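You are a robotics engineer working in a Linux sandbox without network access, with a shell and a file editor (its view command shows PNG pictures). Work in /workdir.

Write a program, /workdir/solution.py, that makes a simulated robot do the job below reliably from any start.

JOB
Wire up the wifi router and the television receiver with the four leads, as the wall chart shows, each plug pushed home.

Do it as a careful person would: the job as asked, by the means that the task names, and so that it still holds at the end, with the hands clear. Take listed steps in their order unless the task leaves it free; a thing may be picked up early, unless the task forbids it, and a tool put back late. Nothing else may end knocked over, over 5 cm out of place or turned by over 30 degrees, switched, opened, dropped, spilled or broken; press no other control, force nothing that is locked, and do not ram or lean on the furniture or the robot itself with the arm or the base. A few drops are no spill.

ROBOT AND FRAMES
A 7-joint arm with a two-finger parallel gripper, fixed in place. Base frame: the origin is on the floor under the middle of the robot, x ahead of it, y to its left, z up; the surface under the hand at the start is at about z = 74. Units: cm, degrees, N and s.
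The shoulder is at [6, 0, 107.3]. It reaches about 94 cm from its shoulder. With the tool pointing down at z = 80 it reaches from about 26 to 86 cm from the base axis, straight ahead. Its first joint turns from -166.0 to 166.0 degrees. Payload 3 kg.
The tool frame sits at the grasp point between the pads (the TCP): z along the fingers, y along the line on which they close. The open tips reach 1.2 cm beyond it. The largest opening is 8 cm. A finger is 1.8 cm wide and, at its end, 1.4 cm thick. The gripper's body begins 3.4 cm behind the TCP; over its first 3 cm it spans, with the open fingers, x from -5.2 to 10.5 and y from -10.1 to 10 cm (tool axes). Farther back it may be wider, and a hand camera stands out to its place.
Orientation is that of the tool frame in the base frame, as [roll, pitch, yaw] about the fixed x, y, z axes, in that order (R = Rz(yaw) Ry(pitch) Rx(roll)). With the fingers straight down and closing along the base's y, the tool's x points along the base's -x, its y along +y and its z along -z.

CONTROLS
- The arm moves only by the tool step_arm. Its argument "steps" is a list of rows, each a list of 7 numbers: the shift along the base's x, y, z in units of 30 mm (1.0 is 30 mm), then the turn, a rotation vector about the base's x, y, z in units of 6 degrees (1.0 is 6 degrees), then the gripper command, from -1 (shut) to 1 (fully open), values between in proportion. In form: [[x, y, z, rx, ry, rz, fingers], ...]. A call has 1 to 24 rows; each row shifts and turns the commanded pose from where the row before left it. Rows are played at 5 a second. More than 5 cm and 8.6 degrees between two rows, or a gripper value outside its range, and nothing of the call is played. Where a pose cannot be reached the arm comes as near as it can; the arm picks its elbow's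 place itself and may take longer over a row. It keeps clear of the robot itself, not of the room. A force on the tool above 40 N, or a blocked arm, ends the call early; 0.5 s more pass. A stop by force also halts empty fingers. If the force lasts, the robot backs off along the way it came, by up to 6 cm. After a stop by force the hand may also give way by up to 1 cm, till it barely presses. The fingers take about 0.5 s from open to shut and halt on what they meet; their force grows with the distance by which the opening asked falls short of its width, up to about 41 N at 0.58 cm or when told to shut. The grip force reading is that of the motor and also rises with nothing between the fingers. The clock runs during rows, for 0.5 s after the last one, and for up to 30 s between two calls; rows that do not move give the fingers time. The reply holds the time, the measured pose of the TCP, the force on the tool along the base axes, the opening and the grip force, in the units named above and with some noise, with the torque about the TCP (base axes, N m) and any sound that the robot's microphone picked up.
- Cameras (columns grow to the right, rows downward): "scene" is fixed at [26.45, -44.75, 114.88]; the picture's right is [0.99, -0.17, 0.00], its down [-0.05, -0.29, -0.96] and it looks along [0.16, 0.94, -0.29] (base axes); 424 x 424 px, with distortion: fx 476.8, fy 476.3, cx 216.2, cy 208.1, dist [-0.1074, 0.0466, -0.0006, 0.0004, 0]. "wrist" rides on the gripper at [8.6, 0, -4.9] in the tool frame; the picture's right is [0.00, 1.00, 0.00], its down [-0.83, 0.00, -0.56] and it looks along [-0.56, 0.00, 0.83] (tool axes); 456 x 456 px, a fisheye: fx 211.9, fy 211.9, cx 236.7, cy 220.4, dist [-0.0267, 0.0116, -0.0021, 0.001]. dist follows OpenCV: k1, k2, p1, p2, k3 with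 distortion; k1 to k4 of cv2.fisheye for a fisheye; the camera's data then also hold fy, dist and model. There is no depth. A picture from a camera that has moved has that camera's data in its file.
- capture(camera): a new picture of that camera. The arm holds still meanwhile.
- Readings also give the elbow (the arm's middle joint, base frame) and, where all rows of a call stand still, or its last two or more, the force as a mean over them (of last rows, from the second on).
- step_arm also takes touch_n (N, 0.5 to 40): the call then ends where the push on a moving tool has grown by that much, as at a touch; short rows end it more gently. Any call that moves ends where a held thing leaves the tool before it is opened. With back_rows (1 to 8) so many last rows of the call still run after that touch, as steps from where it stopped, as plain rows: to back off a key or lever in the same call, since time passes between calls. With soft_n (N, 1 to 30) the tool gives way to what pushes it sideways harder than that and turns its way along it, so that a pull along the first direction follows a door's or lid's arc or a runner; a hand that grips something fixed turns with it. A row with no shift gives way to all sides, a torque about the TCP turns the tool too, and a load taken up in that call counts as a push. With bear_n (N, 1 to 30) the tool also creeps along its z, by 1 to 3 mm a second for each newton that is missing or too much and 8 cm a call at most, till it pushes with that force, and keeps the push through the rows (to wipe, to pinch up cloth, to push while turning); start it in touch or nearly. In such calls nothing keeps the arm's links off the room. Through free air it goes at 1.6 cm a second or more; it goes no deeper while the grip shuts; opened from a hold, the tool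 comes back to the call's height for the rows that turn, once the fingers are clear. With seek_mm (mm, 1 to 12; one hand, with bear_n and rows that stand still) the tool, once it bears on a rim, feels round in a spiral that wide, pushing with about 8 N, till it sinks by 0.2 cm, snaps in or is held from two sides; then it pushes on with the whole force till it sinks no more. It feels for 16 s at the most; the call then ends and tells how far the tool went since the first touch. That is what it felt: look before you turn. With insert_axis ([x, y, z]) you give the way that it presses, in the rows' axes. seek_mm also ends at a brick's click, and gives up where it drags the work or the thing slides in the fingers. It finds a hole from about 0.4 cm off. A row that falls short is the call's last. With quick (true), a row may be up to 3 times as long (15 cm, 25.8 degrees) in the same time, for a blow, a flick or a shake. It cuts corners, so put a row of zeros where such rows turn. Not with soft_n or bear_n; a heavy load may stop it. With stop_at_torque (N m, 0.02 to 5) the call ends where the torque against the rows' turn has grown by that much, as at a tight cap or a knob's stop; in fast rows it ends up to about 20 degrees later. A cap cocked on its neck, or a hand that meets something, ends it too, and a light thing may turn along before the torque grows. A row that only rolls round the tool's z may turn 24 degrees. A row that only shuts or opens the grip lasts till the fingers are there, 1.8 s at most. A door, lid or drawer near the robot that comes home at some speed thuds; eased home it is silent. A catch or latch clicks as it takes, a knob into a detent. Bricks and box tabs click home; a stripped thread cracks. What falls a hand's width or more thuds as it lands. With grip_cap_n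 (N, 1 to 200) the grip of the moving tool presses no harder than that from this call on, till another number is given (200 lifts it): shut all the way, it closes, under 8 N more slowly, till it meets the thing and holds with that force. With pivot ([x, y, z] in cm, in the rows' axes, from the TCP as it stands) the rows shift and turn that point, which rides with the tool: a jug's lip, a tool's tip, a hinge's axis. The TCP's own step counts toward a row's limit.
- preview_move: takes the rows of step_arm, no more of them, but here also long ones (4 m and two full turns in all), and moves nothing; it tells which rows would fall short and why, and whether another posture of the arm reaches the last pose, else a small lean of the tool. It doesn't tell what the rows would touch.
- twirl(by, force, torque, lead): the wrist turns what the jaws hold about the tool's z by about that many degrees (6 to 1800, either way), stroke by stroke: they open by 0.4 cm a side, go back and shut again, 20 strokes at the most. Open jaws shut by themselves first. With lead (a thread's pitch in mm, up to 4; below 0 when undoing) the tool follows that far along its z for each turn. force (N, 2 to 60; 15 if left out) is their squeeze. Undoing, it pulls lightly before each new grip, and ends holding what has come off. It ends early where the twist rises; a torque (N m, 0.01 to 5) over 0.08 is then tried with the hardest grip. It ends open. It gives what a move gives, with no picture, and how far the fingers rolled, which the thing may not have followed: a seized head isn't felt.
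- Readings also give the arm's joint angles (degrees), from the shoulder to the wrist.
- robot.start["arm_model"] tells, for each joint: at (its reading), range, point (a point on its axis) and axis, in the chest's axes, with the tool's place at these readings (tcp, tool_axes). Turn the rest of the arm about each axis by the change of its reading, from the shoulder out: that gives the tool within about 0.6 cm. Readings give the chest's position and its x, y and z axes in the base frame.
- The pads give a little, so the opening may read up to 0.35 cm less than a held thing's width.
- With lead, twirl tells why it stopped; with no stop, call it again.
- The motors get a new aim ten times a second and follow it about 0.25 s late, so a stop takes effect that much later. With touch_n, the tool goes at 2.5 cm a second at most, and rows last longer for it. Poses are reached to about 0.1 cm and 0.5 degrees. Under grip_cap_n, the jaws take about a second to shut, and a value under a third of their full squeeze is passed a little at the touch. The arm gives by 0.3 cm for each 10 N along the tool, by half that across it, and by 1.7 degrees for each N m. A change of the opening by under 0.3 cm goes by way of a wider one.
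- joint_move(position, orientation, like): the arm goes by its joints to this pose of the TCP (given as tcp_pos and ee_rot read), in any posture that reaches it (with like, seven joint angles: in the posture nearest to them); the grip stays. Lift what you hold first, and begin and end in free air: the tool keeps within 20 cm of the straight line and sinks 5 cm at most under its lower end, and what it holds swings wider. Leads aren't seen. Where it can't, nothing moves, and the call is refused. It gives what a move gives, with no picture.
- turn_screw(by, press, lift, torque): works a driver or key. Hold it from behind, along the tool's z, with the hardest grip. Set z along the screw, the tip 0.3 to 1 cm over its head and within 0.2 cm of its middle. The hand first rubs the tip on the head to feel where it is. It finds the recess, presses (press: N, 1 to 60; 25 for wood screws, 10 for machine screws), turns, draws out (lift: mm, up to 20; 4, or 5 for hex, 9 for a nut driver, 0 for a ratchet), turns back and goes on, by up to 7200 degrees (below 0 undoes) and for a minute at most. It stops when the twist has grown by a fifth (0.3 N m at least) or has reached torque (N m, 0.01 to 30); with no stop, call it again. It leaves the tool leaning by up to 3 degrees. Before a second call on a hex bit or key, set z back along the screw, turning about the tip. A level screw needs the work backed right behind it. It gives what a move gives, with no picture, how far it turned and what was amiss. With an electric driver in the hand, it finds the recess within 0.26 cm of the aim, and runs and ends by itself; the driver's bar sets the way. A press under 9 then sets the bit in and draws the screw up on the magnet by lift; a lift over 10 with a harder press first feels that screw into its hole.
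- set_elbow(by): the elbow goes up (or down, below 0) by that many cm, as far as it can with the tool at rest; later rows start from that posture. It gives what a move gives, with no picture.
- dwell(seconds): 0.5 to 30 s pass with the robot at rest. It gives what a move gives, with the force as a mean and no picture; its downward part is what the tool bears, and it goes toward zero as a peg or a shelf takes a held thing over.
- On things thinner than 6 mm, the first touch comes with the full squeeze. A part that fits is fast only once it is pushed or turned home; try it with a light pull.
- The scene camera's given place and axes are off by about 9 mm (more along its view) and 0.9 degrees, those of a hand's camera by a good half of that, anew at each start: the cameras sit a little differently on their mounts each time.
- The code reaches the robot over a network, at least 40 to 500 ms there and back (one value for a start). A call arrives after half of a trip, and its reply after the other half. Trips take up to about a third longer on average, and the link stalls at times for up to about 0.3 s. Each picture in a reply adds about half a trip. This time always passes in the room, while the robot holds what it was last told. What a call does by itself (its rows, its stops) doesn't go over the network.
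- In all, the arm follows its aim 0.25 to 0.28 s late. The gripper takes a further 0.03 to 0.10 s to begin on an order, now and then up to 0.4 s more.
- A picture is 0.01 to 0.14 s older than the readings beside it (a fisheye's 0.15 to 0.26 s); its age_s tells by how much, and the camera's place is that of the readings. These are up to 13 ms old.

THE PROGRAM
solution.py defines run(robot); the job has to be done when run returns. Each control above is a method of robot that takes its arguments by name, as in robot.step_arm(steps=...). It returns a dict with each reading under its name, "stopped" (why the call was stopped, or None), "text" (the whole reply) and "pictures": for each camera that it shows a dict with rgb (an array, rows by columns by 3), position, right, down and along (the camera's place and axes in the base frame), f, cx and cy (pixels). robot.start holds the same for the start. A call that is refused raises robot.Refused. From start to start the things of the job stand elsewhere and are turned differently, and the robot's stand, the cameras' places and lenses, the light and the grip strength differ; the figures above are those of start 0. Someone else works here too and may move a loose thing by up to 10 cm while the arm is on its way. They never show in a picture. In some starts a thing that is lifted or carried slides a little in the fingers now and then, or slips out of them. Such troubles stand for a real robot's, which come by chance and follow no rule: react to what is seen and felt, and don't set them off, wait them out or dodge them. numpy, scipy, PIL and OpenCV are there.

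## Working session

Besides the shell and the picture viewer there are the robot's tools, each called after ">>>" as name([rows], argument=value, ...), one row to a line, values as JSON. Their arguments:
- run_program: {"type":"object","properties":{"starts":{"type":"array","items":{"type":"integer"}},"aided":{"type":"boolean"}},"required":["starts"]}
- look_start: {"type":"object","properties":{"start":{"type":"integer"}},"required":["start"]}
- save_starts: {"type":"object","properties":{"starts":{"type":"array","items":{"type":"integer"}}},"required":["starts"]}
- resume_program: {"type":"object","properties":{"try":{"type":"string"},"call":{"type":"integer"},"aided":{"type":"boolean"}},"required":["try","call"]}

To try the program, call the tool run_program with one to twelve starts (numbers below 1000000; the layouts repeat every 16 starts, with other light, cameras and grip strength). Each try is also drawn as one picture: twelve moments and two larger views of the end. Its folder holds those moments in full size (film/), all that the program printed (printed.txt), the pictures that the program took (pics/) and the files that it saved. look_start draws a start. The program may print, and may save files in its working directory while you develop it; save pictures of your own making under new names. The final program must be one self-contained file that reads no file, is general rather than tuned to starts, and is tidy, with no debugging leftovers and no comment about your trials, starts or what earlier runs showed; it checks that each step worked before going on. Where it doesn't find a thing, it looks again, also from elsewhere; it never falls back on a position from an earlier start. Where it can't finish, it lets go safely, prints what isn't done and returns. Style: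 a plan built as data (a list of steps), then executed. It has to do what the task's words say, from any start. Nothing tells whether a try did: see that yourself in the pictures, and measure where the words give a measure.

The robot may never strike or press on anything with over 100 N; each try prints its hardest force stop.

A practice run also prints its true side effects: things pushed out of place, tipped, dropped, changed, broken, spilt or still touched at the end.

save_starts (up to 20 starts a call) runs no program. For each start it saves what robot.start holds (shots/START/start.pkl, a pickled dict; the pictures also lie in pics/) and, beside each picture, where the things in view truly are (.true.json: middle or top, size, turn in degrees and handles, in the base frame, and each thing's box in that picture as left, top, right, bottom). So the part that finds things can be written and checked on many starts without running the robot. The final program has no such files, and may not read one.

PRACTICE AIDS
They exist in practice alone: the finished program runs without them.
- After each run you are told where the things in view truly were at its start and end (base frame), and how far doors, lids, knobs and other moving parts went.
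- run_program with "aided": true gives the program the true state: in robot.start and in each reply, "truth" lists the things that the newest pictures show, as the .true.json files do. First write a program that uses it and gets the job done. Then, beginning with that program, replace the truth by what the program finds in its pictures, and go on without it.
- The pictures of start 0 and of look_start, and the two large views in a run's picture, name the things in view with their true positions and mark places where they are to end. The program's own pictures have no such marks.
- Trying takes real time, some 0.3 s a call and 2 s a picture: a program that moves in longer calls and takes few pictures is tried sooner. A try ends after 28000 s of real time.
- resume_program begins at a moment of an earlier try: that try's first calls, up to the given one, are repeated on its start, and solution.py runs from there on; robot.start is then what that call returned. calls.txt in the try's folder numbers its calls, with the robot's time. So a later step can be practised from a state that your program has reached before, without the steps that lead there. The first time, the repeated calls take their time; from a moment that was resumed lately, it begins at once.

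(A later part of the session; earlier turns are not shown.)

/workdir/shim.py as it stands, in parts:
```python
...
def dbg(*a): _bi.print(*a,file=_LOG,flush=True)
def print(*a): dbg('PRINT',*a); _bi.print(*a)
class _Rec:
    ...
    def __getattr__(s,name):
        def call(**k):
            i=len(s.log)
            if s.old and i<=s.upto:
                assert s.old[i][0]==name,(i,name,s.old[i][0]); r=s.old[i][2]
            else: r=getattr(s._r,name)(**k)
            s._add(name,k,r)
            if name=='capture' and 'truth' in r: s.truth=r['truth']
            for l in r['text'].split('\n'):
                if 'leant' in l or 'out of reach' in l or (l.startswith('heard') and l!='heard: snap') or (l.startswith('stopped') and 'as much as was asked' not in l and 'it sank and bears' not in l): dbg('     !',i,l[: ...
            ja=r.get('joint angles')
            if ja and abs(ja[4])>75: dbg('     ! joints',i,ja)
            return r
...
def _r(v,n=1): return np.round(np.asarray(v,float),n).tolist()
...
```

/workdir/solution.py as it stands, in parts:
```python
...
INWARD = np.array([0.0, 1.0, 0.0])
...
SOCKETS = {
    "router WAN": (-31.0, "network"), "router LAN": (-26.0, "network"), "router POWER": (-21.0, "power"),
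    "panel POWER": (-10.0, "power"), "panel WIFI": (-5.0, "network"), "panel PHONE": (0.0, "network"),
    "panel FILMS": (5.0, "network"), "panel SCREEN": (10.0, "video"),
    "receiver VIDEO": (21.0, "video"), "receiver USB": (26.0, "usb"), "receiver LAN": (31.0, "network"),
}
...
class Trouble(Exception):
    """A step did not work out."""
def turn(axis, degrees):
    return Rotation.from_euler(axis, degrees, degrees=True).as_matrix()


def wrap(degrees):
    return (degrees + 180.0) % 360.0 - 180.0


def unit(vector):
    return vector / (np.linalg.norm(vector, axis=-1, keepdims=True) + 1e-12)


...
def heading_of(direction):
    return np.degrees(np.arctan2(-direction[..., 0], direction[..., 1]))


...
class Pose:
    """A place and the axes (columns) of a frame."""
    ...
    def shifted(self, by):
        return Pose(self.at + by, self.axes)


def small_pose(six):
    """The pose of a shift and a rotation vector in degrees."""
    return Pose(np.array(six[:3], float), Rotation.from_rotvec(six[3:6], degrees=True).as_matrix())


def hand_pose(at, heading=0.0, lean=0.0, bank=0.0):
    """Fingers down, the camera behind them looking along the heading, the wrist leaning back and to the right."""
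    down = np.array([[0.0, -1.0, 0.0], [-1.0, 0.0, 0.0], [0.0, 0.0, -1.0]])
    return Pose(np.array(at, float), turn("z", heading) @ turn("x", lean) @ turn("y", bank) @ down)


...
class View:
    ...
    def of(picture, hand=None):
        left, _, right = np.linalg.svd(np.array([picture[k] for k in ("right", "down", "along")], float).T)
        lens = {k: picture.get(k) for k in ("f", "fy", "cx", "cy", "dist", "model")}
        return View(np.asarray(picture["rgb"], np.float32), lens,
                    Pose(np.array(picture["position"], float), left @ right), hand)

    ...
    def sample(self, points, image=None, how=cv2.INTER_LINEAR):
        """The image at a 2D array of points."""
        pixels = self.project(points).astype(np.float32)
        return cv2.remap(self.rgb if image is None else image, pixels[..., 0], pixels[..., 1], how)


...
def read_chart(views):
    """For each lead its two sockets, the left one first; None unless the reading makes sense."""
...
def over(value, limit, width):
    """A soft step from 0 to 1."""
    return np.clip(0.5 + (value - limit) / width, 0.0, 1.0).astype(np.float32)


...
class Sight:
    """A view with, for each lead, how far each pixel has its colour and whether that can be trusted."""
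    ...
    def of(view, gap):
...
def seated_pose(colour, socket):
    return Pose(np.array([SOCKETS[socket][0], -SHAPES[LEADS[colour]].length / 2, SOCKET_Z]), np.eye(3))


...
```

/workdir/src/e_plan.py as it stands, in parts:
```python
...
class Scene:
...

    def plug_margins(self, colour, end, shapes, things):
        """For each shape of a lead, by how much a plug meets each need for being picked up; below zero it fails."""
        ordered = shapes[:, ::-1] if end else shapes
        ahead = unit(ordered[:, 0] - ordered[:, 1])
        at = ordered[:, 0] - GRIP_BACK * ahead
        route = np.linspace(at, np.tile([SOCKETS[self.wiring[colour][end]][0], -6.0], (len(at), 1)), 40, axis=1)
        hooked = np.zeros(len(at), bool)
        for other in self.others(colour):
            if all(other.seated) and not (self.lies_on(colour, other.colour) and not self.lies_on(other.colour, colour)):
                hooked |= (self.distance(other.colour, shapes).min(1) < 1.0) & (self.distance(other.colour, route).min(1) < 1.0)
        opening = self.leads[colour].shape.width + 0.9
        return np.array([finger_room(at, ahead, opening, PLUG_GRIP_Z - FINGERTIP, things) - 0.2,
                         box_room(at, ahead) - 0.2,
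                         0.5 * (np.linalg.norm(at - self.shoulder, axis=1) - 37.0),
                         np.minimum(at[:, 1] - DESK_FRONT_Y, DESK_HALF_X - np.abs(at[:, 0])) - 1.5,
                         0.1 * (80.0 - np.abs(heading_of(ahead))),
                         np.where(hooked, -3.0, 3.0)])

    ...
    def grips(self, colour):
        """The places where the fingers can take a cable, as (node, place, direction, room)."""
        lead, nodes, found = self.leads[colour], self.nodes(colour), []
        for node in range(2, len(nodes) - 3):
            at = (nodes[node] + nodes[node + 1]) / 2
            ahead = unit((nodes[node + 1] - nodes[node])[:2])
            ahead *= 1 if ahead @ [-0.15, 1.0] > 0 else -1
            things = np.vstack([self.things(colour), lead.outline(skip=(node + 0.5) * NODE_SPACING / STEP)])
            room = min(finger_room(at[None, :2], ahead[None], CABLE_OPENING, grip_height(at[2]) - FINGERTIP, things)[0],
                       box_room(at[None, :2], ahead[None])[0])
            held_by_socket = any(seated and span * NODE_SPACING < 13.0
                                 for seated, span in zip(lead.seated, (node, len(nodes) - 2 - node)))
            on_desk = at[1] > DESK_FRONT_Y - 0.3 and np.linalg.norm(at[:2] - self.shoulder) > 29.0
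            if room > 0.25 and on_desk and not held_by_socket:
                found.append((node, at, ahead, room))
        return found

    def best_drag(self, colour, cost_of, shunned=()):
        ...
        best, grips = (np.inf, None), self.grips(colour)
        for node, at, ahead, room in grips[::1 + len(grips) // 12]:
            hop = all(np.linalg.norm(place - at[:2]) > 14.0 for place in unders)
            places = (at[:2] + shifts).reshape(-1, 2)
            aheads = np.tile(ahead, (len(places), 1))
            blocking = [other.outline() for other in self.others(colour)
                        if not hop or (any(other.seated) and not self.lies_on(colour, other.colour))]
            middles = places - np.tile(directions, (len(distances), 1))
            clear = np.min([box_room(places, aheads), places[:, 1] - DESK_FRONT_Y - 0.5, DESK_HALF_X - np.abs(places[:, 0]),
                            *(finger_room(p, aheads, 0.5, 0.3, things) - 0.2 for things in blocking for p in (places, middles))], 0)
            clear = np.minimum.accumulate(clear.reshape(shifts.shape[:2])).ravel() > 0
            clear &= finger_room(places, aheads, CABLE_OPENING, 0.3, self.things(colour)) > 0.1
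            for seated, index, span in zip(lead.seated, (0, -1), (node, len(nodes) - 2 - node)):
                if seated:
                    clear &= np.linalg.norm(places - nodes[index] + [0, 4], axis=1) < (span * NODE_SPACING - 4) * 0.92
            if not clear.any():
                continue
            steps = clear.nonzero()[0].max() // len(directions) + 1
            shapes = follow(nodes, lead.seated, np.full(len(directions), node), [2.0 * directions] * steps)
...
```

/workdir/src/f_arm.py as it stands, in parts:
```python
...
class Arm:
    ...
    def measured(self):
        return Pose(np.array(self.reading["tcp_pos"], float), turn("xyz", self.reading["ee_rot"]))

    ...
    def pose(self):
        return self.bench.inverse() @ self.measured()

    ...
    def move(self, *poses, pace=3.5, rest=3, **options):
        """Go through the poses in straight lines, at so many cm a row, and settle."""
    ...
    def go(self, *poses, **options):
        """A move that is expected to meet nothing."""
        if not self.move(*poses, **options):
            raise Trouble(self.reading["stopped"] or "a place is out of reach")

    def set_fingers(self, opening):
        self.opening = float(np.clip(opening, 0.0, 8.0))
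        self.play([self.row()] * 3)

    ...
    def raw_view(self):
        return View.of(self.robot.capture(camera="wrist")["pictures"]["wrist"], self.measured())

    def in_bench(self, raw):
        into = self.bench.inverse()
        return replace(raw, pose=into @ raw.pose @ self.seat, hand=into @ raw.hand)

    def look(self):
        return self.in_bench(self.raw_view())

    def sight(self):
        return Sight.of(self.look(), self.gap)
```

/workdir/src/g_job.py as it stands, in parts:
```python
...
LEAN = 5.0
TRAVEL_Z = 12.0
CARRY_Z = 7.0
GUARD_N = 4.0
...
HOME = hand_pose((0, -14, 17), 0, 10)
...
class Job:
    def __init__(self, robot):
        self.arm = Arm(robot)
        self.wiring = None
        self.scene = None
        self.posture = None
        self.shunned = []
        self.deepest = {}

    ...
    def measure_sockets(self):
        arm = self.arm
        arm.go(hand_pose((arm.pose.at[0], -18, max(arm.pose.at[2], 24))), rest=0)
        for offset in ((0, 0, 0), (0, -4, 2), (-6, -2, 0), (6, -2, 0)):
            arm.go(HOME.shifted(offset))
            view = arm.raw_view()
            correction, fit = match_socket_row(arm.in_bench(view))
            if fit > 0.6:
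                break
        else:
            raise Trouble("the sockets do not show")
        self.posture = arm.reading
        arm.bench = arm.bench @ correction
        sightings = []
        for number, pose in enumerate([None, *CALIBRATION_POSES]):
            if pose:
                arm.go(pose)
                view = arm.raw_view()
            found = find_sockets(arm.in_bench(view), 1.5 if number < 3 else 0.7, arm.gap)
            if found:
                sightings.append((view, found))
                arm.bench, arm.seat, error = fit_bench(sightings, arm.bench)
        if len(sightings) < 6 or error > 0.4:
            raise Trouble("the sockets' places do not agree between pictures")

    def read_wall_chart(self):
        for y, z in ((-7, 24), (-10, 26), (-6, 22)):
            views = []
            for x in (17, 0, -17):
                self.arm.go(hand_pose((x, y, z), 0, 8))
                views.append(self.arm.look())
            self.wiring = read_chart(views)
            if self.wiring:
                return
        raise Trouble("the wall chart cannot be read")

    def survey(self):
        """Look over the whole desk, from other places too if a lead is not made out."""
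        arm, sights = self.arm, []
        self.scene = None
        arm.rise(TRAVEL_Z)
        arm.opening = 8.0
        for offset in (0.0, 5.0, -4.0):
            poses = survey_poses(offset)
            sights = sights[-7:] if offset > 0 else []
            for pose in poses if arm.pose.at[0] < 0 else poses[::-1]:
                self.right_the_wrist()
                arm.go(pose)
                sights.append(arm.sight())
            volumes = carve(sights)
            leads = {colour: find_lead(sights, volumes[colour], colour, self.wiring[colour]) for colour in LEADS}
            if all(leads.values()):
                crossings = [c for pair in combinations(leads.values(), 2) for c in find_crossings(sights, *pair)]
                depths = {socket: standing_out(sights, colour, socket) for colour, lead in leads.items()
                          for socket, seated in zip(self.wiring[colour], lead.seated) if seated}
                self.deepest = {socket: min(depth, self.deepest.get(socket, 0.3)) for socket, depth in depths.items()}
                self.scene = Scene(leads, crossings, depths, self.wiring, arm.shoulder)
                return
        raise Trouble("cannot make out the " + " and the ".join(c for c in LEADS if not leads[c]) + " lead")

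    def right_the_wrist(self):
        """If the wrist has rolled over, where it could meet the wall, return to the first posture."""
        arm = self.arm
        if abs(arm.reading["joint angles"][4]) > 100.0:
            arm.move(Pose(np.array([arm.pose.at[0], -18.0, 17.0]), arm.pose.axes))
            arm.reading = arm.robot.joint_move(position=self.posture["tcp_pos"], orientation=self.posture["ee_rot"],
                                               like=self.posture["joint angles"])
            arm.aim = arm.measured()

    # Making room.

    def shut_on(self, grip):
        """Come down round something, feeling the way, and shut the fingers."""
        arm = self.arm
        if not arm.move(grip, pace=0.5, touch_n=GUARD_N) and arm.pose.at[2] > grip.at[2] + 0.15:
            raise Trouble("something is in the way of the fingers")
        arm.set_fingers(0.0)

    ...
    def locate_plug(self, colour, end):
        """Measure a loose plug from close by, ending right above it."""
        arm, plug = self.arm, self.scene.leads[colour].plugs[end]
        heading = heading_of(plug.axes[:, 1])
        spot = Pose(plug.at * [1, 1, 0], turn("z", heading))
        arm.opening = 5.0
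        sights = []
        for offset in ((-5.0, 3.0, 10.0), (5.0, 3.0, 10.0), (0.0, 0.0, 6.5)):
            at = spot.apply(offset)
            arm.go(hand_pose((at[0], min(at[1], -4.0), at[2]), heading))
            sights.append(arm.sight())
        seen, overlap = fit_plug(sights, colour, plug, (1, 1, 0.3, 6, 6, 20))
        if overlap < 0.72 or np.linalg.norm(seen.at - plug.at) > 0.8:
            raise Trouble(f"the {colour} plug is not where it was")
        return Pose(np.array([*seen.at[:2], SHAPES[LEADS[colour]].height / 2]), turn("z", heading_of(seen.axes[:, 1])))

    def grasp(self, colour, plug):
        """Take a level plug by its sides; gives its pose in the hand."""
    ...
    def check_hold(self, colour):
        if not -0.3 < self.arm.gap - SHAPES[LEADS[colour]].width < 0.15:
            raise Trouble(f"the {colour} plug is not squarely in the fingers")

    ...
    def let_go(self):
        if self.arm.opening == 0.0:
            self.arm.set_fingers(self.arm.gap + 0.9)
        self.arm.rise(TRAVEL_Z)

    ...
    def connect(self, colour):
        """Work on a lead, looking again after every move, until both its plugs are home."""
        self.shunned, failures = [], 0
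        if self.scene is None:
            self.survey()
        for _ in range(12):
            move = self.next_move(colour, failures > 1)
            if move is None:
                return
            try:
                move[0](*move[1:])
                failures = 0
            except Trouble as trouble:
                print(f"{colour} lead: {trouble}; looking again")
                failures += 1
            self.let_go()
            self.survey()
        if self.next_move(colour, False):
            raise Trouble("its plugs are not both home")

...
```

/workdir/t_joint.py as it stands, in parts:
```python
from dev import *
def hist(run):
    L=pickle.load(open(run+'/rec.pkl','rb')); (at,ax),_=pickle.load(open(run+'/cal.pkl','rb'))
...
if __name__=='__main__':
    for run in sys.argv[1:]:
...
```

```bash
cd /workdir && python - <<'EOF'
from t_joint import *
for s in (22,30,27):
    H=hist(f'runs/011_start{s}')
    print(s,[(i,int(j[2]),int(j[6])) for i,p,j,e in H if abs(j[2])>40 or j[6]>105][::3])
    print('  at -36:',[int(j[2]) for i,p,j,e in H if abs(p[0]+36)<1 and p[2]>15])
EOF
python - <<'EOF'
p='/workdir/src/g_job.py'; s=open(p).read()
i=s.index('    def right_the_wrist'); j=s.index('    # Making room.')
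s=s[:i]+'''    def keep_posture(self):
        """Return to the first posture if the elbow has wandered or the wrist has rolled over."""
        arm = self.arm
        joints = np.abs(arm.reading["joint angles"])
        if joints[2] > 50.0 or joints[4] > 100.0:
            arm.move(Pose(np.array([arm.pose.at[0], -18.0, 17.0]), arm.pose.axes), rest=0)
            arm.move(HOME)
            arm.reading = arm.robot.joint_move(position=self.posture["tcp_pos"], orientation=self.posture["ee_rot"],
                                               like=self.posture["joint angles"])
            arm.aim = arm.measured()

    def look_from(self, pose):
        """A sight from a pose, or from as near to it as the arm comes."""
        if not self.arm.move(pose) and self.arm.reading["stopped"]:
            raise Trouble(self.arm.reading["stopped"])
        return self.arm.sight()

'''+s[j:]
s=s.replace('''                self.right_the_wrist()
                arm.go(pose)
                sights.append(arm.sight())
''','''                self.keep_posture()
                sights.append(self.look_from(pose))
''')
s=s.replace('''            arm.go(hand_pose((at[0], min(at[1], -4.0), at[2]), heading))
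            sights.append(arm.sight())
''','''            sights.append(self.look_from(hand_pose((at[0], min(at[1], -4.0), at[2]), heading)))
''')
s=s.replace('''            views = []
            for x in (17, 0, -17):
                self.arm.go(hand_pose((x, y, z), 0, 8))
                views.append(self.arm.look())
            self.wiring = read_chart(views)
''','''            self.wiring = read_chart([self.look_from(hand_pose((x, y, z), 0, 8)).view for x in (17, 0, -17)])
''')
s=s.replace('''            try:
                move[0](*move[1:])''','''            try:
                self.keep_posture()
                move[0](*move[1:])''')
open(p,'w').write(s)
p='/workdir/src/f_arm.py'; s=open(p).read()
s=s.replace('''    def look(self):
        return self.in_bench(self.raw_view())

    def sight(self):
        return Sight.of(self.look(), self.gap)
''','''    def sight(self):
        return Sight.of(self.in_bench(self.raw_view()), self.gap)
''')
open(p,'w').write(s)
p='/workdir/src/e_plan.py'; s=open(p).read()
s=s.replace('''    def plug_margins(''','''    def wrist_room(self, at, ahead):
        """How much further the wrist could turn to the right, in tens of degrees."""
        return 0.1 * (112.0 + heading_of(ahead) - heading_of(at - self.shoulder))

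    def plug_margins(''')
s=s.replace("0.1 * (80.0 - np.abs(heading_of(ahead))),","np.minimum(0.1 * (80.0 - np.abs(heading_of(ahead))), self.wrist_room(at, ahead)),")
s=s.replace("ahead *= 1 if ahead @ [-0.15, 1.0] > 0 else -1","ahead *= 1 if ahead @ (unit(at[:2] - self.shoulder) + [-0.3, 1.0]) > 0 else -1")
s=s.replace("DESK_HALF_X - np.abs(places[:, 0]),\n","DESK_HALF_X - np.abs(places[:, 0]),\n                            self.wrist_room(places, aheads),\n")
open(p,'w').write(s)
p='/workdir/shim.py'; s=open(p).read()
s=s.replace("            if name=='capture' and","            if name=='joint_move': dbg('     posture',i,_r(s.log[-2][2].get('joint angles',0),0),_r(r['joint angles'],0),r['stopped'])\n            if name=='capture' and")
open(p,'w').write(s)
EOF
cat > inject.py <<'EOF'

# ---- fault injection (development only)
import random as _rd
_RND=_rd.Random(); _FAULTS=[]
_carry,_insert,_plug_in=Job.carry,Job.insert,Job.plug_in
def _carry2(j,c,s):
    if not _FAULTS:
        _RND.seed(int(j.arm.bench.at[0]*1000)); _FAULTS.extend([None]*30+_RND.sample(['drop','drop','offset','offset','pitch','pull',None,None,None,None],10))
    j.fault=_FAULTS.pop()
    if j.fault: dbg('FAULT',j.fault,c,s)
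    if j.fault=='drop':
        a=j.arm; st=a.pose; f=_RND.uniform(0.1,1); goal=hand_pose((SOCKETS[s][0],-7.5,CARRY_Z),0,LEAN)
        mid=Pose(np.r_[(st.at*(1-f)+goal.at*f)[:2],CARRY_Z],turn('z',f*-heading_of(-st.axes[:,0]))@st.axes)
        a.move(st.shifted([0,0,CARRY_Z-st.at[2]]),mid,pace=1.0,touch_n=GUARD_N); a.set_fingers(a.gap+.9); a.set_fingers(0.0); j.check_hold(c)
    _carry(j,c,s)
def _insert2(j,c,s,held):
    if j.fault=='offset': v=[0,_RND.uniform(-.7,.7),_RND.uniform(-.7,.7),0,0,0]; dbg('   by',_r(v,2)); held=held@small_pose(v)
    if j.fault=='pitch': v=[0,0,0,_RND.choice([-14,-9,9]),0,0]; dbg('   by',_r(v,2)); held=held@small_pose(v)
    _insert(j,c,s,held)
    if j.fault=='pull':
        j.let_go(); j.survey(); home=seated_pose(c,s); j.arm.go(hand_pose((home.at[0],-5,TRAVEL_Z),0,LEAN)); j.grasp(c,home)
        j.arm.move(j.arm.pose.shifted(-_RND.uniform(.55,.8)*INWARD),pace=.2); dbg('   pulled to',_r(j.arm.pose.at,2))
Job.carry,Job.insert=_carry2,_insert2
EOF
cat src/*.py shim.py inject.py > solution.py && python -c "import solution" && rm -f dbg.txt
```

```text
22 [(0, 63, 85), (4, 45, 23), (61, 40, 40), (177, 43, 40), (257, 42, 5), (275, 6, 115), (393, 58, -63), (400, 46, 35), (406, 44, 65), (412, 49, 3), (426, 46, -14), (432, 49, 37), (438, 46, 67)]
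  at -36: [38, 35, 33, 31, 32, 37, 39, 36, 30, 18, 22, 32, 33, 44, 46]
30 [(0, 64, 87), (4, 51, 25), (14, 46, -23), (32, 43, 6), (65, 49, 43), (79, 52, -18), (84, 58, 5), (90, 43, 56), (96, 50, -4), (111, 43, 33), (115, 49, 10), (121, 60, 49), (135, 40, 98), (140, 60, 50), (146, 53, 13), (152, 35, 109), (157, 3, 115)]
  at -36: [41, 41, 47, 47, 48, 22, 16, 25, 27, 24, 23, 16, 20]
27 [(227, -43, -43)]
  at -36: [6, 5, 0, 6, 11, 10, -13, -7, -5, 11, 17, 15, 17, 21, 22]
```

```bash
cd /workdir && python - <<'EOF'
p='/workdir/src/g_job.py'; s=open(p).read()
s=s.replace('''            arm.reading = arm.robot.joint_move(position=self.posture["tcp_pos"], orientation=self.posture["ee_rot"],
                                               like=self.posture["joint angles"])
            arm.aim = arm.measured()
''','''            arm.unwind(HOME)
''').replace("        self.posture = None\n","").replace("        self.posture = arm.reading\n","").replace("Return to the first posture if","Return to a plain posture if")
open(p,'w').write(s)
p='/workdir/src/f_arm.py'; s=open(p).read()
s=s.replace('''    def set_fingers(''','''    def unwind(self, pose):
        """Go by the joints to a pose, with the elbow up and the wrist unrolled."""
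        goal = self.bench @ pose
        outward, facing = (float(heading_of(self.bench.axes[:2, :2] @ way)) + 90.0
                           for way in (pose.at[:2] - self.shoulder, -pose.axes[:2, 0]))
        self.reading = self.robot.joint_move(position=goal.at.tolist(),
                                             orientation=Rotation.from_matrix(goal.axes).as_euler("xyz", degrees=True).tolist(),
                                             like=[wrap(outward), 5.0, 0.0, 140.0, 0.0, 35.0, wrap(outward - facing)])
        self.aim = self.measured()

    def set_fingers(''')
open(p,'w').write(s)
EOF
cat src/*.py shim.py inject.py > solution.py && python -c "import solution" && rm -f dbg.txt
```

```text
(no output)
```

>>> run_program(starts=[23,38,46,43,35,41,42,34], aided=true)

```text
start 23: the program ran to its end; ended at 909 s after 482 calls; force stops 0; side effects: none; picture: runs/012_start23/film.png
truly, at the start (base frame, cm): yellow lead middle [41.7, 11.1, 74.3]; yellow plug middle [41.0, 28.4, 74.7], turned -47.0 degrees; yellow plug middle [60.1, 10.8, 74.7], turned -49.0 degrees; blue lead middle [16.2, 37.6, 74.3]; blue plug middle [14.3, 55.3, 74.7], turned -41.0 degrees; blue plug middle [34.0, 38.4, 74.7], turned -41.0 degrees; red lead middle [22.3, 34.1, 74.3]; red plug middle [18.9, 43.7, 74.6], turned -13.0 degrees; red plug middle [29.6, 41.2, 74.6], turned -13.0 degrees; black lead middle [39.8, 12.5, 74.4]; black plug middle [40.8, 22.5, 74.6], turned -39.0 degrees; black plug middle [49.1, 16.3, 74.6], turned -35.0 degrees
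truly, at the end (base frame, cm): yellow lead middle [23.7, 40.8, 75.4]; yellow plug middle [22.9, 58.6, 77.6], turned -45.0 degrees; yellow plug middle [41.3, 40.2, 77.6], turned -45.0 degrees; blue lead middle [49.0, 15.5, 75.4]; blue plug middle [48.3, 33.1, 77.6], turned -45.0 degrees; blue plug middle [66.7, 14.7, 77.6], turned -45.0 degrees; red lead middle [27.6, 41.5, 76.2]; red plug middle [29.8, 51.4, 77.5], turned -45.0 degrees; red plug middle [37.6, 43.6, 77.6], turned -45.0 degrees; black lead middle [49.6, 19.5, 76.9]; black plug middle [51.7, 29.4, 77.7], turned -45.0 degrees; black plug middle [59.5, 21.7, 77.6], turned -45.0 degrees
red lead: the red plug is not squarely in the fingers; looking again
yellow lead: the yellow plug is not squarely in the fingers; looking again
Done: all eight plugs are home.

start 38: the program ran to its end; ended at 1150 s after 635 calls; force stops 0; side effects: none; picture: runs/012_start38/film.png
truly, at the start (base frame, cm): yellow lead middle [27.6, 25.0, 74.1]; yellow plug middle [27.5, 42.7, 74.7], turned -47.0 degrees; yellow plug middle [45.4, 23.8, 74.7], turned -46.0 degrees; blue lead middle [13.9, 42.3, 74.3]; blue plug middle [14.2, 60.1, 74.7], turned -48.0 degrees; blue plug middle [31.6, 40.8, 74.7], turned -48.0 degrees; red lead middle [16.5, 54.1, 74.3]; red plug middle [20.1, 64.2, 74.6], turned -54.0 degrees; red plug middle [26.5, 55.2, 74.6], turned -54.0 degrees; black lead middle [34.1, 35.1, 74.3]; black plug middle [37.6, 45.3, 74.6], turned -56.0 degrees; black plug middle [43.7, 36.2, 74.6], turned -56.0 degrees
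truly, at the end (base frame, cm): yellow lead middle [12.9, 58.7, 75.4]; yellow plug middle [12.3, 76.3, 77.6], turned -45.0 degrees; yellow plug middle [30.6, 57.9, 77.6], turned -45.0 degrees; blue lead middle [38.7, 33.0, 75.4]; blue plug middle [37.7, 50.8, 77.6], turned -45.0 degrees; blue plug middle [56.1, 32.4, 77.6], turned -45.0 degrees; red lead middle [16.8, 59.2, 76.6]; red plug middle [19.2, 69.1, 77.6], turned -45.0 degrees; red plug middle [27.0, 61.3, 77.6], turned -45.0 degrees; black lead middle [39.7, 36.5, 76.6]; black plug middle [41.1, 47.1, 77.6], turned -45.0 degrees; black plug middle [48.9, 39.4, 77.6], turned -45.0 degrees
red lead: the red plug is not squarely in the fingers; looking again
yellow lead: the yellow plug is not squarely in the fingers; looking again
yellow lead: the yellow plug does not go into panel WIFI; looking again
Done: all eight plugs are home.

start 46: the program ran to its end; ended at 927 s after 511 calls; force stops 0; side effects: none; picture: runs/012_start46/film.png
truly, at the start (base frame, cm): yellow lead middle [32.4, 26.3, 74.3]; yellow plug middle [31.7, 44.1, 74.7], turned -45.0 degrees; yellow plug middle [50.2, 25.8, 74.7], turned -45.0 degrees; blue lead middle [14.2, 54.8, 74.3]; blue plug middle [13.0, 70.7, 74.7], turned -48.0 degrees; blue plug middle [30.5, 51.6, 74.7], turned -48.0 degrees; red lead middle [8.5, 43.9, 74.3]; red plug middle [14.4, 52.3, 74.7], turned -68.0 degrees; red plug middle [18.6, 42.1, 74.6], turned -68.0 degrees; black lead middle [31.6, 29.2, 74.3]; black plug middle [32.7, 39.4, 74.6], turned -39.0 degrees; black plug middle [41.3, 32.5, 74.6], turned -39.0 degrees
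truly, at the end (base frame, cm): yellow lead middle [13.0, 58.5, 75.4]; yellow plug middle [12.3, 76.3, 77.6], turned -45.0 degrees; yellow plug middle [30.6, 57.9, 77.7], turned -45.0 degrees; blue lead middle [39.5, 35.0, 75.3]; blue plug middle [37.7, 50.8, 77.6], turned -45.0 degrees; blue plug middle [56.1, 32.4, 77.5], turned -45.0 degrees; red lead middle [17.0, 59.1, 76.8]; red plug middle [19.2, 69.1, 77.7], turned -45.0 degrees; red plug middle [27.0, 61.3, 77.6], turned -45.0 degrees; black lead middle [38.9, 37.2, 76.8]; black plug middle [41.1, 47.1, 77.7], turned -45.0 degrees; black plug middle [48.9, 39.4, 77.6], turned -45.0 degrees
black lead: the black plug is not squarely in the fingers; looking again
red lead: the red plug is not squarely in the fingers; looking again
Done: all eight plugs are home.

start 43: the program ran to its end; ended at 1270 s after 613 calls; force stops 0; side effects: none; picture: runs/012_start43/film.png
truly, at the start (base frame, cm): yellow lead middle [46.6, 20.7, 74.3]; yellow plug middle [46.3, 35.1, 74.7], turned -50.0 degrees; yellow plug middle [63.0, 15.1, 74.7], turned -50.0 degrees; blue lead middle [21.5, 39.8, 74.3]; blue plug middle [16.0, 56.7, 74.7], turned -29.0 degrees; blue plug middle [38.8, 44.1, 74.7], turned -29.0 degrees; red lead middle [19.2, 43.4, 74.3]; red plug middle [23.4, 52.6, 74.6], turned -57.0 degrees; red plug middle [29.4, 43.4, 74.6], turned -57.0 degrees; black lead middle [36.2, 20.9, 74.3]; black plug middle [41.2, 29.9, 74.6], turned -62.0 degrees; black plug middle [46.4, 20.2, 74.7], turned -62.0 degrees
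truly, at the end (base frame, cm): yellow lead middle [23.3, 51.3, 75.9]; yellow plug middle [22.8, 65.6, 77.6], turned -45.0 degrees; yellow plug middle [41.2, 47.3, 77.6], turned -45.0 degrees; blue lead middle [49.1, 22.4, 75.4]; blue plug middle [48.3, 40.2, 77.6], turned -45.0 degrees; blue plug middle [66.7, 21.8, 77.6], turned -45.0 degrees; red lead middle [27.8, 48.5, 75.9]; red plug middle [29.8, 58.4, 77.5], turned -45.0 degrees; red plug middle [37.6, 50.7, 77.6], turned -45.0 degrees; black lead middle [49.6, 26.6, 76.7]; black plug middle [51.7, 36.5, 77.6], turned -45.0 degrees; black plug middle [59.5, 28.7, 77.6], turned -45.0 degrees
black lead: the black plug is not squarely in the fingers; looking again
black lead: the black plug is not squarely in the fingers; looking again
Done: all eight plugs are home.

start 35: the program ran to its end; ended at 860 s after 466 calls; force stops 0; side effects: none; picture: runs/012_start35/film.png
truly, at the start (base frame, cm): yellow lead middle [31.4, 16.3, 74.2]; yellow plug middle [28.7, 33.9, 74.7], turned -38.0 degrees; yellow plug middle [49.1, 17.8, 74.7], turned -38.0 degrees; blue lead middle [5.7, 44.4, 74.3]; blue plug middle [7.2, 62.2, 74.7], turned -52.0 degrees; blue plug middle [23.3, 41.7, 74.7], turned -52.0 degrees; red lead middle [15.2, 46.4, 74.3]; red plug middle [16.1, 56.6, 74.6], turned -38.0 degrees; red plug middle [24.8, 49.8, 74.6], turned -38.0 degrees; black lead middle [37.1, 21.8, 74.3]; black plug middle [37.4, 32.0, 74.6], turned -35.0 degrees; black plug middle [46.5, 25.8, 74.6], turned -35.0 degrees
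truly, at the end (base frame, cm): yellow lead middle [13.0, 51.6, 75.4]; yellow plug middle [12.3, 69.2, 77.6], turned -45.0 degrees; yellow plug middle [30.6, 50.7, 77.6], turned -43.0 degrees; blue lead middle [38.5, 26.0, 75.3]; blue plug middle [37.7, 43.7, 77.6], turned -45.0 degrees; blue plug middle [56.1, 25.4, 77.6], turned -45.0 degrees; red lead middle [17.0, 52.1, 76.6]; red plug middle [19.2, 62.0, 77.6], turned -45.0 degrees; red plug middle [27.0, 54.2, 77.6], turned -45.0 degrees; black lead middle [38.9, 30.1, 76.7]; black plug middle [41.1, 40.1, 77.6], turned -45.0 degrees; black plug middle [48.9, 32.3, 77.6], turned -45.0 degrees
black lead: the black plug is not squarely in the fingers; looking again
blue lead: the blue plug is not squarely in the fingers; looking again
Done: all eight plugs are home.

start 41: the program ran to its end; ended at 1029 s after 456 calls; force stops 0; side effects: none; picture: runs/012_start41/film.png
truly, at the start (base frame, cm): yellow lead middle [48.2, 21.8, 74.3]; yellow plug middle [47.8, 39.6, 74.7], turned -46.0 degrees; yellow plug middle [66.0, 21.0, 74.7], turned -46.0 degrees; blue lead middle [25.2, 44.5, 74.3]; blue plug middle [21.3, 61.9, 74.7], turned -34.0 degrees; blue plug middle [42.7, 47.2, 74.7], turned -34.0 degrees; red lead middle [26.6, 49.3, 74.3]; red plug middle [27.9, 59.5, 74.6], turned -40.0 degrees; red plug middle [36.4, 52.4, 74.6], turned -40.0 degrees; black lead middle [50.7, 23.9, 74.3]; black plug middle [54.4, 33.4, 74.6], turned -54.0 degrees; black plug middle [60.9, 24.5, 74.6], turned -54.0 degrees
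truly, at the end (base frame, cm): yellow lead middle [30.4, 55.3, 75.3]; yellow plug middle [29.9, 72.7, 77.6], turned -45.0 degrees; yellow plug middle [48.3, 54.3, 77.5], turned -46.0 degrees; blue lead middle [56.2, 29.6, 75.3]; blue plug middle [55.4, 47.3, 77.6], turned -45.0 degrees; blue plug middle [73.8, 28.9, 77.5], turned -45.0 degrees; red lead middle [34.7, 55.6, 76.7]; red plug middle [36.9, 65.5, 77.6], turned -45.0 degrees; red plug middle [44.7, 57.7, 77.6], turned -45.0 degrees; black lead middle [56.6, 33.7, 75.8]; black plug middle [58.7, 43.5, 77.5], turned -45.0 degrees; black plug middle [66.5, 35.7, 77.4], turned -45.0 degrees
red lead: the red plug is not squarely in the fingers; looking again
yellow lead: the yellow plug does not go into router WAN; looking again
yellow lead: the yellow plug is not squarely in the fingers; looking again
Done: all eight plugs are home.

start 42: the program ran to its end; ended at 933 s after 479 calls; force stops 0; side effects: none; picture: runs/012_start42/film.png
truly, at the start (base frame, cm): yellow lead middle [46.3, 14.7, 74.2]; yellow plug middle [38.8, 30.8, 74.7], turned -22.0 degrees; yellow plug middle [62.9, 21.1, 74.7], turned -22.0 degrees; blue lead middle [22.4, 50.9, 74.3]; blue plug middle [22.1, 68.7, 74.7], turned -46.0 degrees; blue plug middle [40.2, 50.0, 74.7], turned -46.0 degrees; red lead middle [24.7, 51.7, 74.3]; red plug middle [28.1, 61.3, 74.6], turned -52.0 degrees; red plug middle [34.8, 52.6, 74.6], turned -52.0 degrees; black lead middle [47.1, 25.9, 74.3]; black plug middle [52.7, 34.4, 74.6], turned -66.0 degrees; black plug middle [57.2, 24.3, 74.6], turned -66.0 degrees
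truly, at the end (base frame, cm): yellow lead middle [27.1, 51.4, 75.4]; yellow plug middle [26.4, 69.2, 77.6], turned -45.0 degrees; yellow plug middle [44.8, 50.8, 77.6], turned -45.0 degrees; blue lead middle [52.8, 25.9, 75.5]; blue plug middle [51.8, 43.7, 77.7], turned -45.0 degrees; blue plug middle [70.3, 25.3, 77.6], turned -45.0 degrees; red lead middle [31.2, 52.0, 76.8]; red plug middle [33.3, 62.0, 77.6], turned -45.0 degrees; red plug middle [41.1, 54.2, 77.6], turned -45.0 degrees; black lead middle [53.1, 30.2, 76.1]; black plug middle [55.3, 40.0, 77.6], turned -45.0 degrees; black plug middle [63.0, 32.2, 77.4], turned -45.0 degrees
black lead: the black plug is not squarely in the fingers; looking again
blue lead: the blue plug is not squarely in the fingers; looking again
Done: all eight plugs are home.

start 34: the program ran to its end; ended at 1135 s after 522 calls; force stops 0; side effects: none; picture: runs/012_start34/film.png
truly, at the start (base frame, cm): yellow lead middle [41.7, 28.2, 74.3]; yellow plug middle [45.1, 45.6, 74.7], turned -58.0 degrees; yellow plug middle [58.9, 23.6, 74.7], turned -58.0 degrees; blue lead middle [21.8, 46.9, 74.3]; blue plug middle [20.6, 64.9, 74.7], turned -43.0 degrees; blue plug middle [39.4, 47.0, 74.7], turned -44.0 degrees; red lead middle [20.6, 45.4, 74.6]; red plug middle [19.1, 55.6, 74.6], turned -24.0 degrees; red plug middle [29.5, 50.7, 74.6], turned -26.0 degrees; black lead middle [48.2, 28.5, 74.3]; black plug middle [50.8, 38.4, 74.6], turned -47.0 degrees; black plug middle [58.3, 30.3, 74.6], turned -47.0 degrees
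truly, at the end (base frame, cm): yellow lead middle [23.5, 55.2, 75.4]; yellow plug middle [22.9, 72.7, 77.6], turned -45.0 degrees; yellow plug middle [41.2, 54.3, 77.6], turned -45.0 degrees; blue lead middle [49.1, 29.5, 75.3]; blue plug middle [48.3, 47.3, 77.6], turned -45.0 degrees; blue plug middle [66.7, 28.9, 77.5], turned -46.0 degrees; red lead middle [27.6, 55.6, 76.6]; red plug middle [29.8, 65.5, 77.6], turned -45.0 degrees; red plug middle [37.6, 57.8, 77.6], turned -45.0 degrees; black lead middle [49.5, 33.7, 76.6]; black plug middle [51.7, 43.6, 77.6], turned -45.0 degrees; black plug middle [59.5, 35.8, 77.6], turned -45.0 degrees
black lead: the black plug is not squarely in the fingers; looking again
black lead: something is in the way of the fingers; looking again
yellow lead: the yellow plug is not squarely in the fingers; looking again
Done: all eight plugs are home.
```

```bash
cd /workdir; for s in 23 38 46 43 35 41 42 34; do echo "== $s drags $(grep -c '] drag' runs/012_start$s/dbg.txt) resets $(grep -c posture runs/012_start$s/dbg.txt)"; awk '/FAULT/{f=1} /scene/{f=0} /PRESS/{f=1} (f&&!/plug /)||/!|SHORT|LAY/{print}' runs/012_start$s/dbg.txt | grep -v -e PRINT -e 'FAULT drop' | cut -c1-140; done
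```

```text
== 23 drags 3 resets 2
FAULT offset red panel POWER
   by [0.0, 0.46, -0.37, 0.0, 0.0, 0.0]
[49 85s] SLID? gap 1.23 held [-0.62, 0.0, 1.23] true-held [-0.03, -0.45, 0.38] 90
[53 95s] push panel POWER True True 1.23 [-0.05, 0.42, -0.21]
FAULT pitch red router POWER
   by [0.0, 0.0, 0.0, -9.0, 0.0, 0.0]
[115 209s] push router POWER True True 1.23 [-0.05, -0.05, -0.2]
     posture 130 [84.0, -13.0, -47.0, 160.0, -24.0, 20.0, 15.0] [26.0, -10.0, 18.0, 161.0, 10.0, 19.0, -9.0] None
FAULT offset black panel SCREEN
   by [0.0, 0.27, -0.55, 0.0, 0.0, 0.0]
[179 322s] SLID? gap 2.04 held [-0.42, 0.0, 1.56] true-held [0.0, -0.46, 0.56] 90
[183 336s] push panel SCREEN True True 2.04 [-0.08, 0.35, -0.44]
FAULT pull blue receiver LAN
[240 458s] push receiver LAN True True 1.55 [-0.03, 0.04, 0.03]
PRESS receiver LAN -0.30000000000000004 0.04999999999999982
[286 548s] push receiver LAN True False 1.56 [0.02, -0.01, 0.03]
== 38 drags 8 resets 1
FAULT offset red panel POWER
   by [0.0, -0.29, 0.43, 0.0, 0.0, 0.0]
[78 123s] SLID? gap 1.24 held [0.11, 0.0, 0.41] true-held [-0.01, 0.2, -0.38] 91
[82 135s] push panel POWER True True 1.24 [0.1, -0.22, 0.39]
FAULT offset black receiver VIDEO
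   by [0.0, -0.23, 0.45, 0.0, 0.0, 0.0]
[188 320s] SLID? gap 2.04 held [-0.04, 0.0, 0.59] true-held [0.02, -0.02, -0.4] 91
[192 332s] push receiver VIDEO True True 2.05 [0.05, 0.0, 0.41]
FAULT pitch yellow panel WIFI
   by [0.0, 0.0, 0.0, 9.0, 0.0, 0.0]
[390 681s] push panel WIFI False False 1.54 [0.12, -0.6, 0.39]
[395 704s] push panel WIFI False False 1.54 [0.06, -0.49, 0.34]
[400 715s] push panel WIFI False False 1.54 [0.04, -0.45, 0.24]
LAY yellow
FAULT pull yellow panel WIFI
[458 821s] push panel WIFI True True 1.54 [0.12, -0.05, 0.03]
PRESS panel WIFI 0.04999999999999982 0.44999999999999973
[504 912s] push panel WIFI True False 1.52 [0.08, 0.02, 0.2]
== 46 drags 4 resets 0
FAULT offset black receiver VIDEO
   by [0.0, -0.7, 0.43, 0.0, 0.0, 0.0]
[79 131s] SLID? gap 2.02 held [0.43, 0.0, 0.51] true-held [-0.01, 0.51, -0.38] 91
[83 142s] push receiver VIDEO True True 2.02 [-0.01, -0.46, 0.38]
FAULT offset black panel SCREEN
   by [0.0, -0.14, -0.43, 0.0, 0.0, 0.0]
[112 189s] SLID? gap 2.02 held [-0.12, 0.0, 1.44] true-held [-0.02, 0.07, 0.41] 91
[116 202s] push panel SCREEN True True 2.03 [-0.02, -0.04, -0.37]
FAULT pull red router POWER
[207 375s] push router POWER True True 1.18 [0.03, 0.03, 0.04]
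     ! 230 heard: pop
FAULT pitch blue receiver LAN
   by [0.0, 0.0, 0.0, -9.0, 0.0, 0.0]
[348 631s] push receiver LAN True True 1.55 [0.03, 0.04, -0.18]
== 43 drags 8 resets 1
FAULT offset red panel POWER
   by [0.0, -0.23, -0.38, 0.0, 0.0, 0.0]
[49 89s] SLID? gap 1.21 held [0.06, 0.0, 1.22] true-held [0.02, 0.25, 0.4] 90
[53 102s] push panel POWER True True 1.21 [0.18, -0.3, -0.3]
FAULT pitch red router POWER
   by [0.0, 0.0, 0.0, -9.0, 0.0, 0.0]
[86 166s] push router POWER False False 1.22 [0.16, -0.32, -0.37]
[91 190s] push router POWER False False 1.22 [0.08, -0.86, 0.46]
[96 206s] push router POWER True True 1.22 [0.14, -0.02, -0.18]
FAULT pull black receiver VIDEO
[259 524s] push receiver VIDEO True True 2.01 [0.14, 0.19, -0.03]
PRESS receiver VIDEO -0.20000000000000007 0.34999999999999987
[304 612s] push receiver VIDEO True False 2.02 [0.12, 0.01, 0.06]
FAULT offset black panel SCREEN
   by [0.0, -0.4, 0.46, 0.0, 0.0, 0.0]
[333 663s] SLID? gap 2.01 held [0.09, 0.0, 0.52] true-held [-0.0, 0.06, -0.45] 90
[337 676s] push panel SCREEN True True 2.01 [0.14, -0.17, 0.47]
== 35 drags 2 resets 1
FAULT offset black panel SCREEN
   by [0.0, -0.14, 0.12, 0.0, 0.0, 0.0]
[119 203s] push panel SCREEN True True 2.01 [-0.01, -0.01, 0.17]
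FAULT offset yellow router WAN
   by [0.0, 0.5, 0.24, 0.0, 0.0, 0.0]
[211 372s] SLID? gap 1.57 held [-0.82, 0.0, 0.63] true-held [-0.04, -0.34, -0.18] 91
[215 383s] push router WAN True True 1.57 [0.03, 0.56, 0.09]
FAULT pitch yellow panel WIFI
   by [0.0, 0.0, 0.0, 9.0, 0.0, 0.0]
[248 442s] push panel WIFI False False 1.51 [0.05, -0.41, 0.36]
[253 456s] push panel WIFI False False 1.51 [0.04, -0.4, 0.37]
[258 477s] push panel WIFI True True 1.51 [-0.0, -0.04, 0.24]
FAULT pull blue receiver LAN
[345 645s] push receiver LAN True True 1.51 [0.03, 0.09, 0.05]
PRESS receiver LAN -0.20000000000000007 0.19999999999999984
[391 729s] push receiver LAN True False 1.54 [0.01, -0.05, 0.02]
== 41 drags 2 resets 0
FAULT pitch black receiver VIDEO
   by [0.0, 0.0, 0.0, -14.0, 0.0, 0.0]
[185 401s] push receiver VIDEO True True 2.0 [-0.0, 0.12, -0.4]
FAULT pull yellow router WAN
[216 475s] SLID? gap 1.51 held [-0.16, -0.0, 0.91] true-held [-0.03, 0.17, -0.24] 111
[220 492s] push router WAN False False 1.51 [-0.01, -0.58, -0.37]
[225 517s] push router WAN False False 1.51 [-0.03, -1.19, 0.4]
[230 538s] push router WAN False False 1.52 [0.06, -0.46, -0.14]
LAY yellow
FAULT offset yellow router WAN
   by [0.0, -0.46, 0.27, 0.0, 0.0, 0.0]
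[262 602s] SLID? gap 1.51 held [0.27, 0.0, 0.48] true-held [0.07, 0.58, -0.21] 90
[266 613s] push router WAN True True 1.5 [-0.01, -0.48, 0.24]
FAULT offset blue receiver LAN
   by [0.0, -0.44, 0.58, 0.0, 0.0, 0.0]
[378 861s] SLID? gap 1.54 held [0.25, 0.0, 0.12] true-held [0.02, 0.4, -0.58] 94
[382 874s] push receiver LAN True True 1.54 [0.0, -0.38, 0.5]
== 42 drags 3 resets 0
FAULT pull red panel POWER
[53 99s] push panel POWER True True 1.23 [-0.06, -0.06, -0.04]
PRESS panel POWER 0.04999999999999982 0.5499999999999998
[98 187s] push panel POWER True False 1.24 [-0.08, 0.01, 0.05]
FAULT offset red router POWER
   by [0.0, 0.23, 0.0, 0.0, 0.0, 0.0]
[154 297s] push router POWER True True 1.23 [-0.05, 0.19, 0.04]
FAULT pitch black receiver VIDEO
   by [0.0, 0.0, 0.0, -9.0, 0.0, 0.0]
[250 469s] push receiver VIDEO True True 2.06 [-0.03, 0.2, -0.18]
FAULT offset blue receiver LAN
   by [0.0, 0.42, -0.45, 0.0, 0.0, 0.0]
[304 583s] SLID? gap 1.51 held [-0.6, 0.0, 1.23] true-held [0.01, -0.38, 0.51] 91
[308 597s] push receiver LAN True True 1.51 [-0.04, 0.53, -0.44]
== 34 drags 5 resets 0
FAULT offset red panel POWER
   by [0.0, -0.61, 0.43, 0.0, 0.0, 0.0]
[186 388s] SLID? gap 1.21 held [0.36, 0.0, 0.42] true-held [-0.05, 0.48, -0.43] 90
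[190 401s] push panel POWER True True 1.21 [0.06, -0.56, 0.4]
FAULT pull red router POWER
[223 472s] push router POWER True True 1.25 [0.06, 0.0, 0.0]
PRESS router POWER 0.04999999999999982 0.34999999999999987
[268 572s] push router POWER True False 1.23 [0.07, 0.05, -0.0]
FAULT pitch blue receiver LAN
   by [0.0, 0.0, 0.0, -9.0, 0.0, 0.0]
[325 704s] push receiver LAN False False 1.52 [0.05, -0.33, -0.25]
[330 720s] push receiver LAN True True 1.52 [0.05, 0.05, -0.08]
FAULT offset blue panel FILMS
   by [0.0, -0.41, 0.16, 0.0, 0.0, 0.0]
[359 778s] SLID? gap 1.53 held [0.19, 0.0, 0.6] true-held [0.01, 0.39, -0.13] 90
[363 789s] push panel FILMS True True 1.53 [0.05, -0.37, 0.16]
```

```bash
cd /workdir && python t_joint.py runs/012_*; grep -h posture runs/012_*/dbg.txt | head -5; ls runs/012_start41; tail -5 runs/012_start41/printed.txt | cut -c1-200
```

```text
012_start23 [-1.6, -54.7] min [-14 -27 -59 112 -24   1 -68] max [114  38  52 166  56  49  61] elbow zmin 53.0
012_start34 [8.6, -64.8] min [ 12  -8 -25  74 -26   4 -82] max [ 89  56  26 159  35  57  65] elbow zmin 44.0
012_start35 [13.5, -54.6] min [  2 -23 -46  94 -46  -3 -62] max [109  47  67 164  51  53  74] elbow zmin 49.0
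012_start38 [18.6, -59.7] min [-10 -10 -35  69 -59   4 -52] max [105  60  52 160  46  63  99] elbow zmin 42.0
012_start41 [3.5, -69.8] min [ 14   0 -26  68 -18  10 -73] max [ 86  60  21 149  30  60  53] elbow zmin 42.0
012_start42 [3.5, -64.7] min [ 13  -9 -24  87 -23   4 -52] max [ 82  50  23 157  28  54  69] elbow zmin 47.0
012_start43 [3.7, -59.7] min [  27  -18  -51  100  -12   -3 -117] max [109  46  11 170  46  52  55] elbow zmin 50.0
012_start46 [18.5, -59.7] min [ 29 -11 -30  72 -25   3 -48] max [101  58  20 159  42  60 111] elbow zmin 43.0
     posture 130 [84.0, -13.0, -47.0, 160.0, -24.0, 20.0, 15.0] [26.0, -10.0, 18.0, 161.0, 10.0, 19.0, -9.0] None
     posture 306 [17.0, -10.0, 29.0, 161.0, 15.0, 19.0, -13.0] [26.0, -10.0, 19.0, 161.0, 10.0, 18.0, -9.0] None
     posture 418 [2.0, -13.0, 67.0, 156.0, 23.0, 21.0, 3.0] [67.0, -6.0, -4.0, 157.0, -10.0, 19.0, 27.0] None
     posture 630 [18.0, 5.0, 48.0, 145.0, -18.0, 23.0, 37.0] [64.0, 4.0, 3.0, 144.0, -10.0, 23.0, 31.0] None
     posture 440 [85.0, -2.0, -36.0, 152.0, -5.0, 20.0, 8.0] [61.0, -2.0, -12.0, 152.0, -3.0, 20.0, 7.0] None
cal.pkl
calls.txt
dbg.txt
film
film.png
pics
printed.txt
rec.pkl
scenes.pkl
solution.py
red lead: the red plug is not squarely in the fingers; looking again
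yellow lead: the yellow plug does not go into router WAN; looking again
yellow lead: the yellow plug is not squarely in the fingers; looking again
Done: all eight plugs are home.
```

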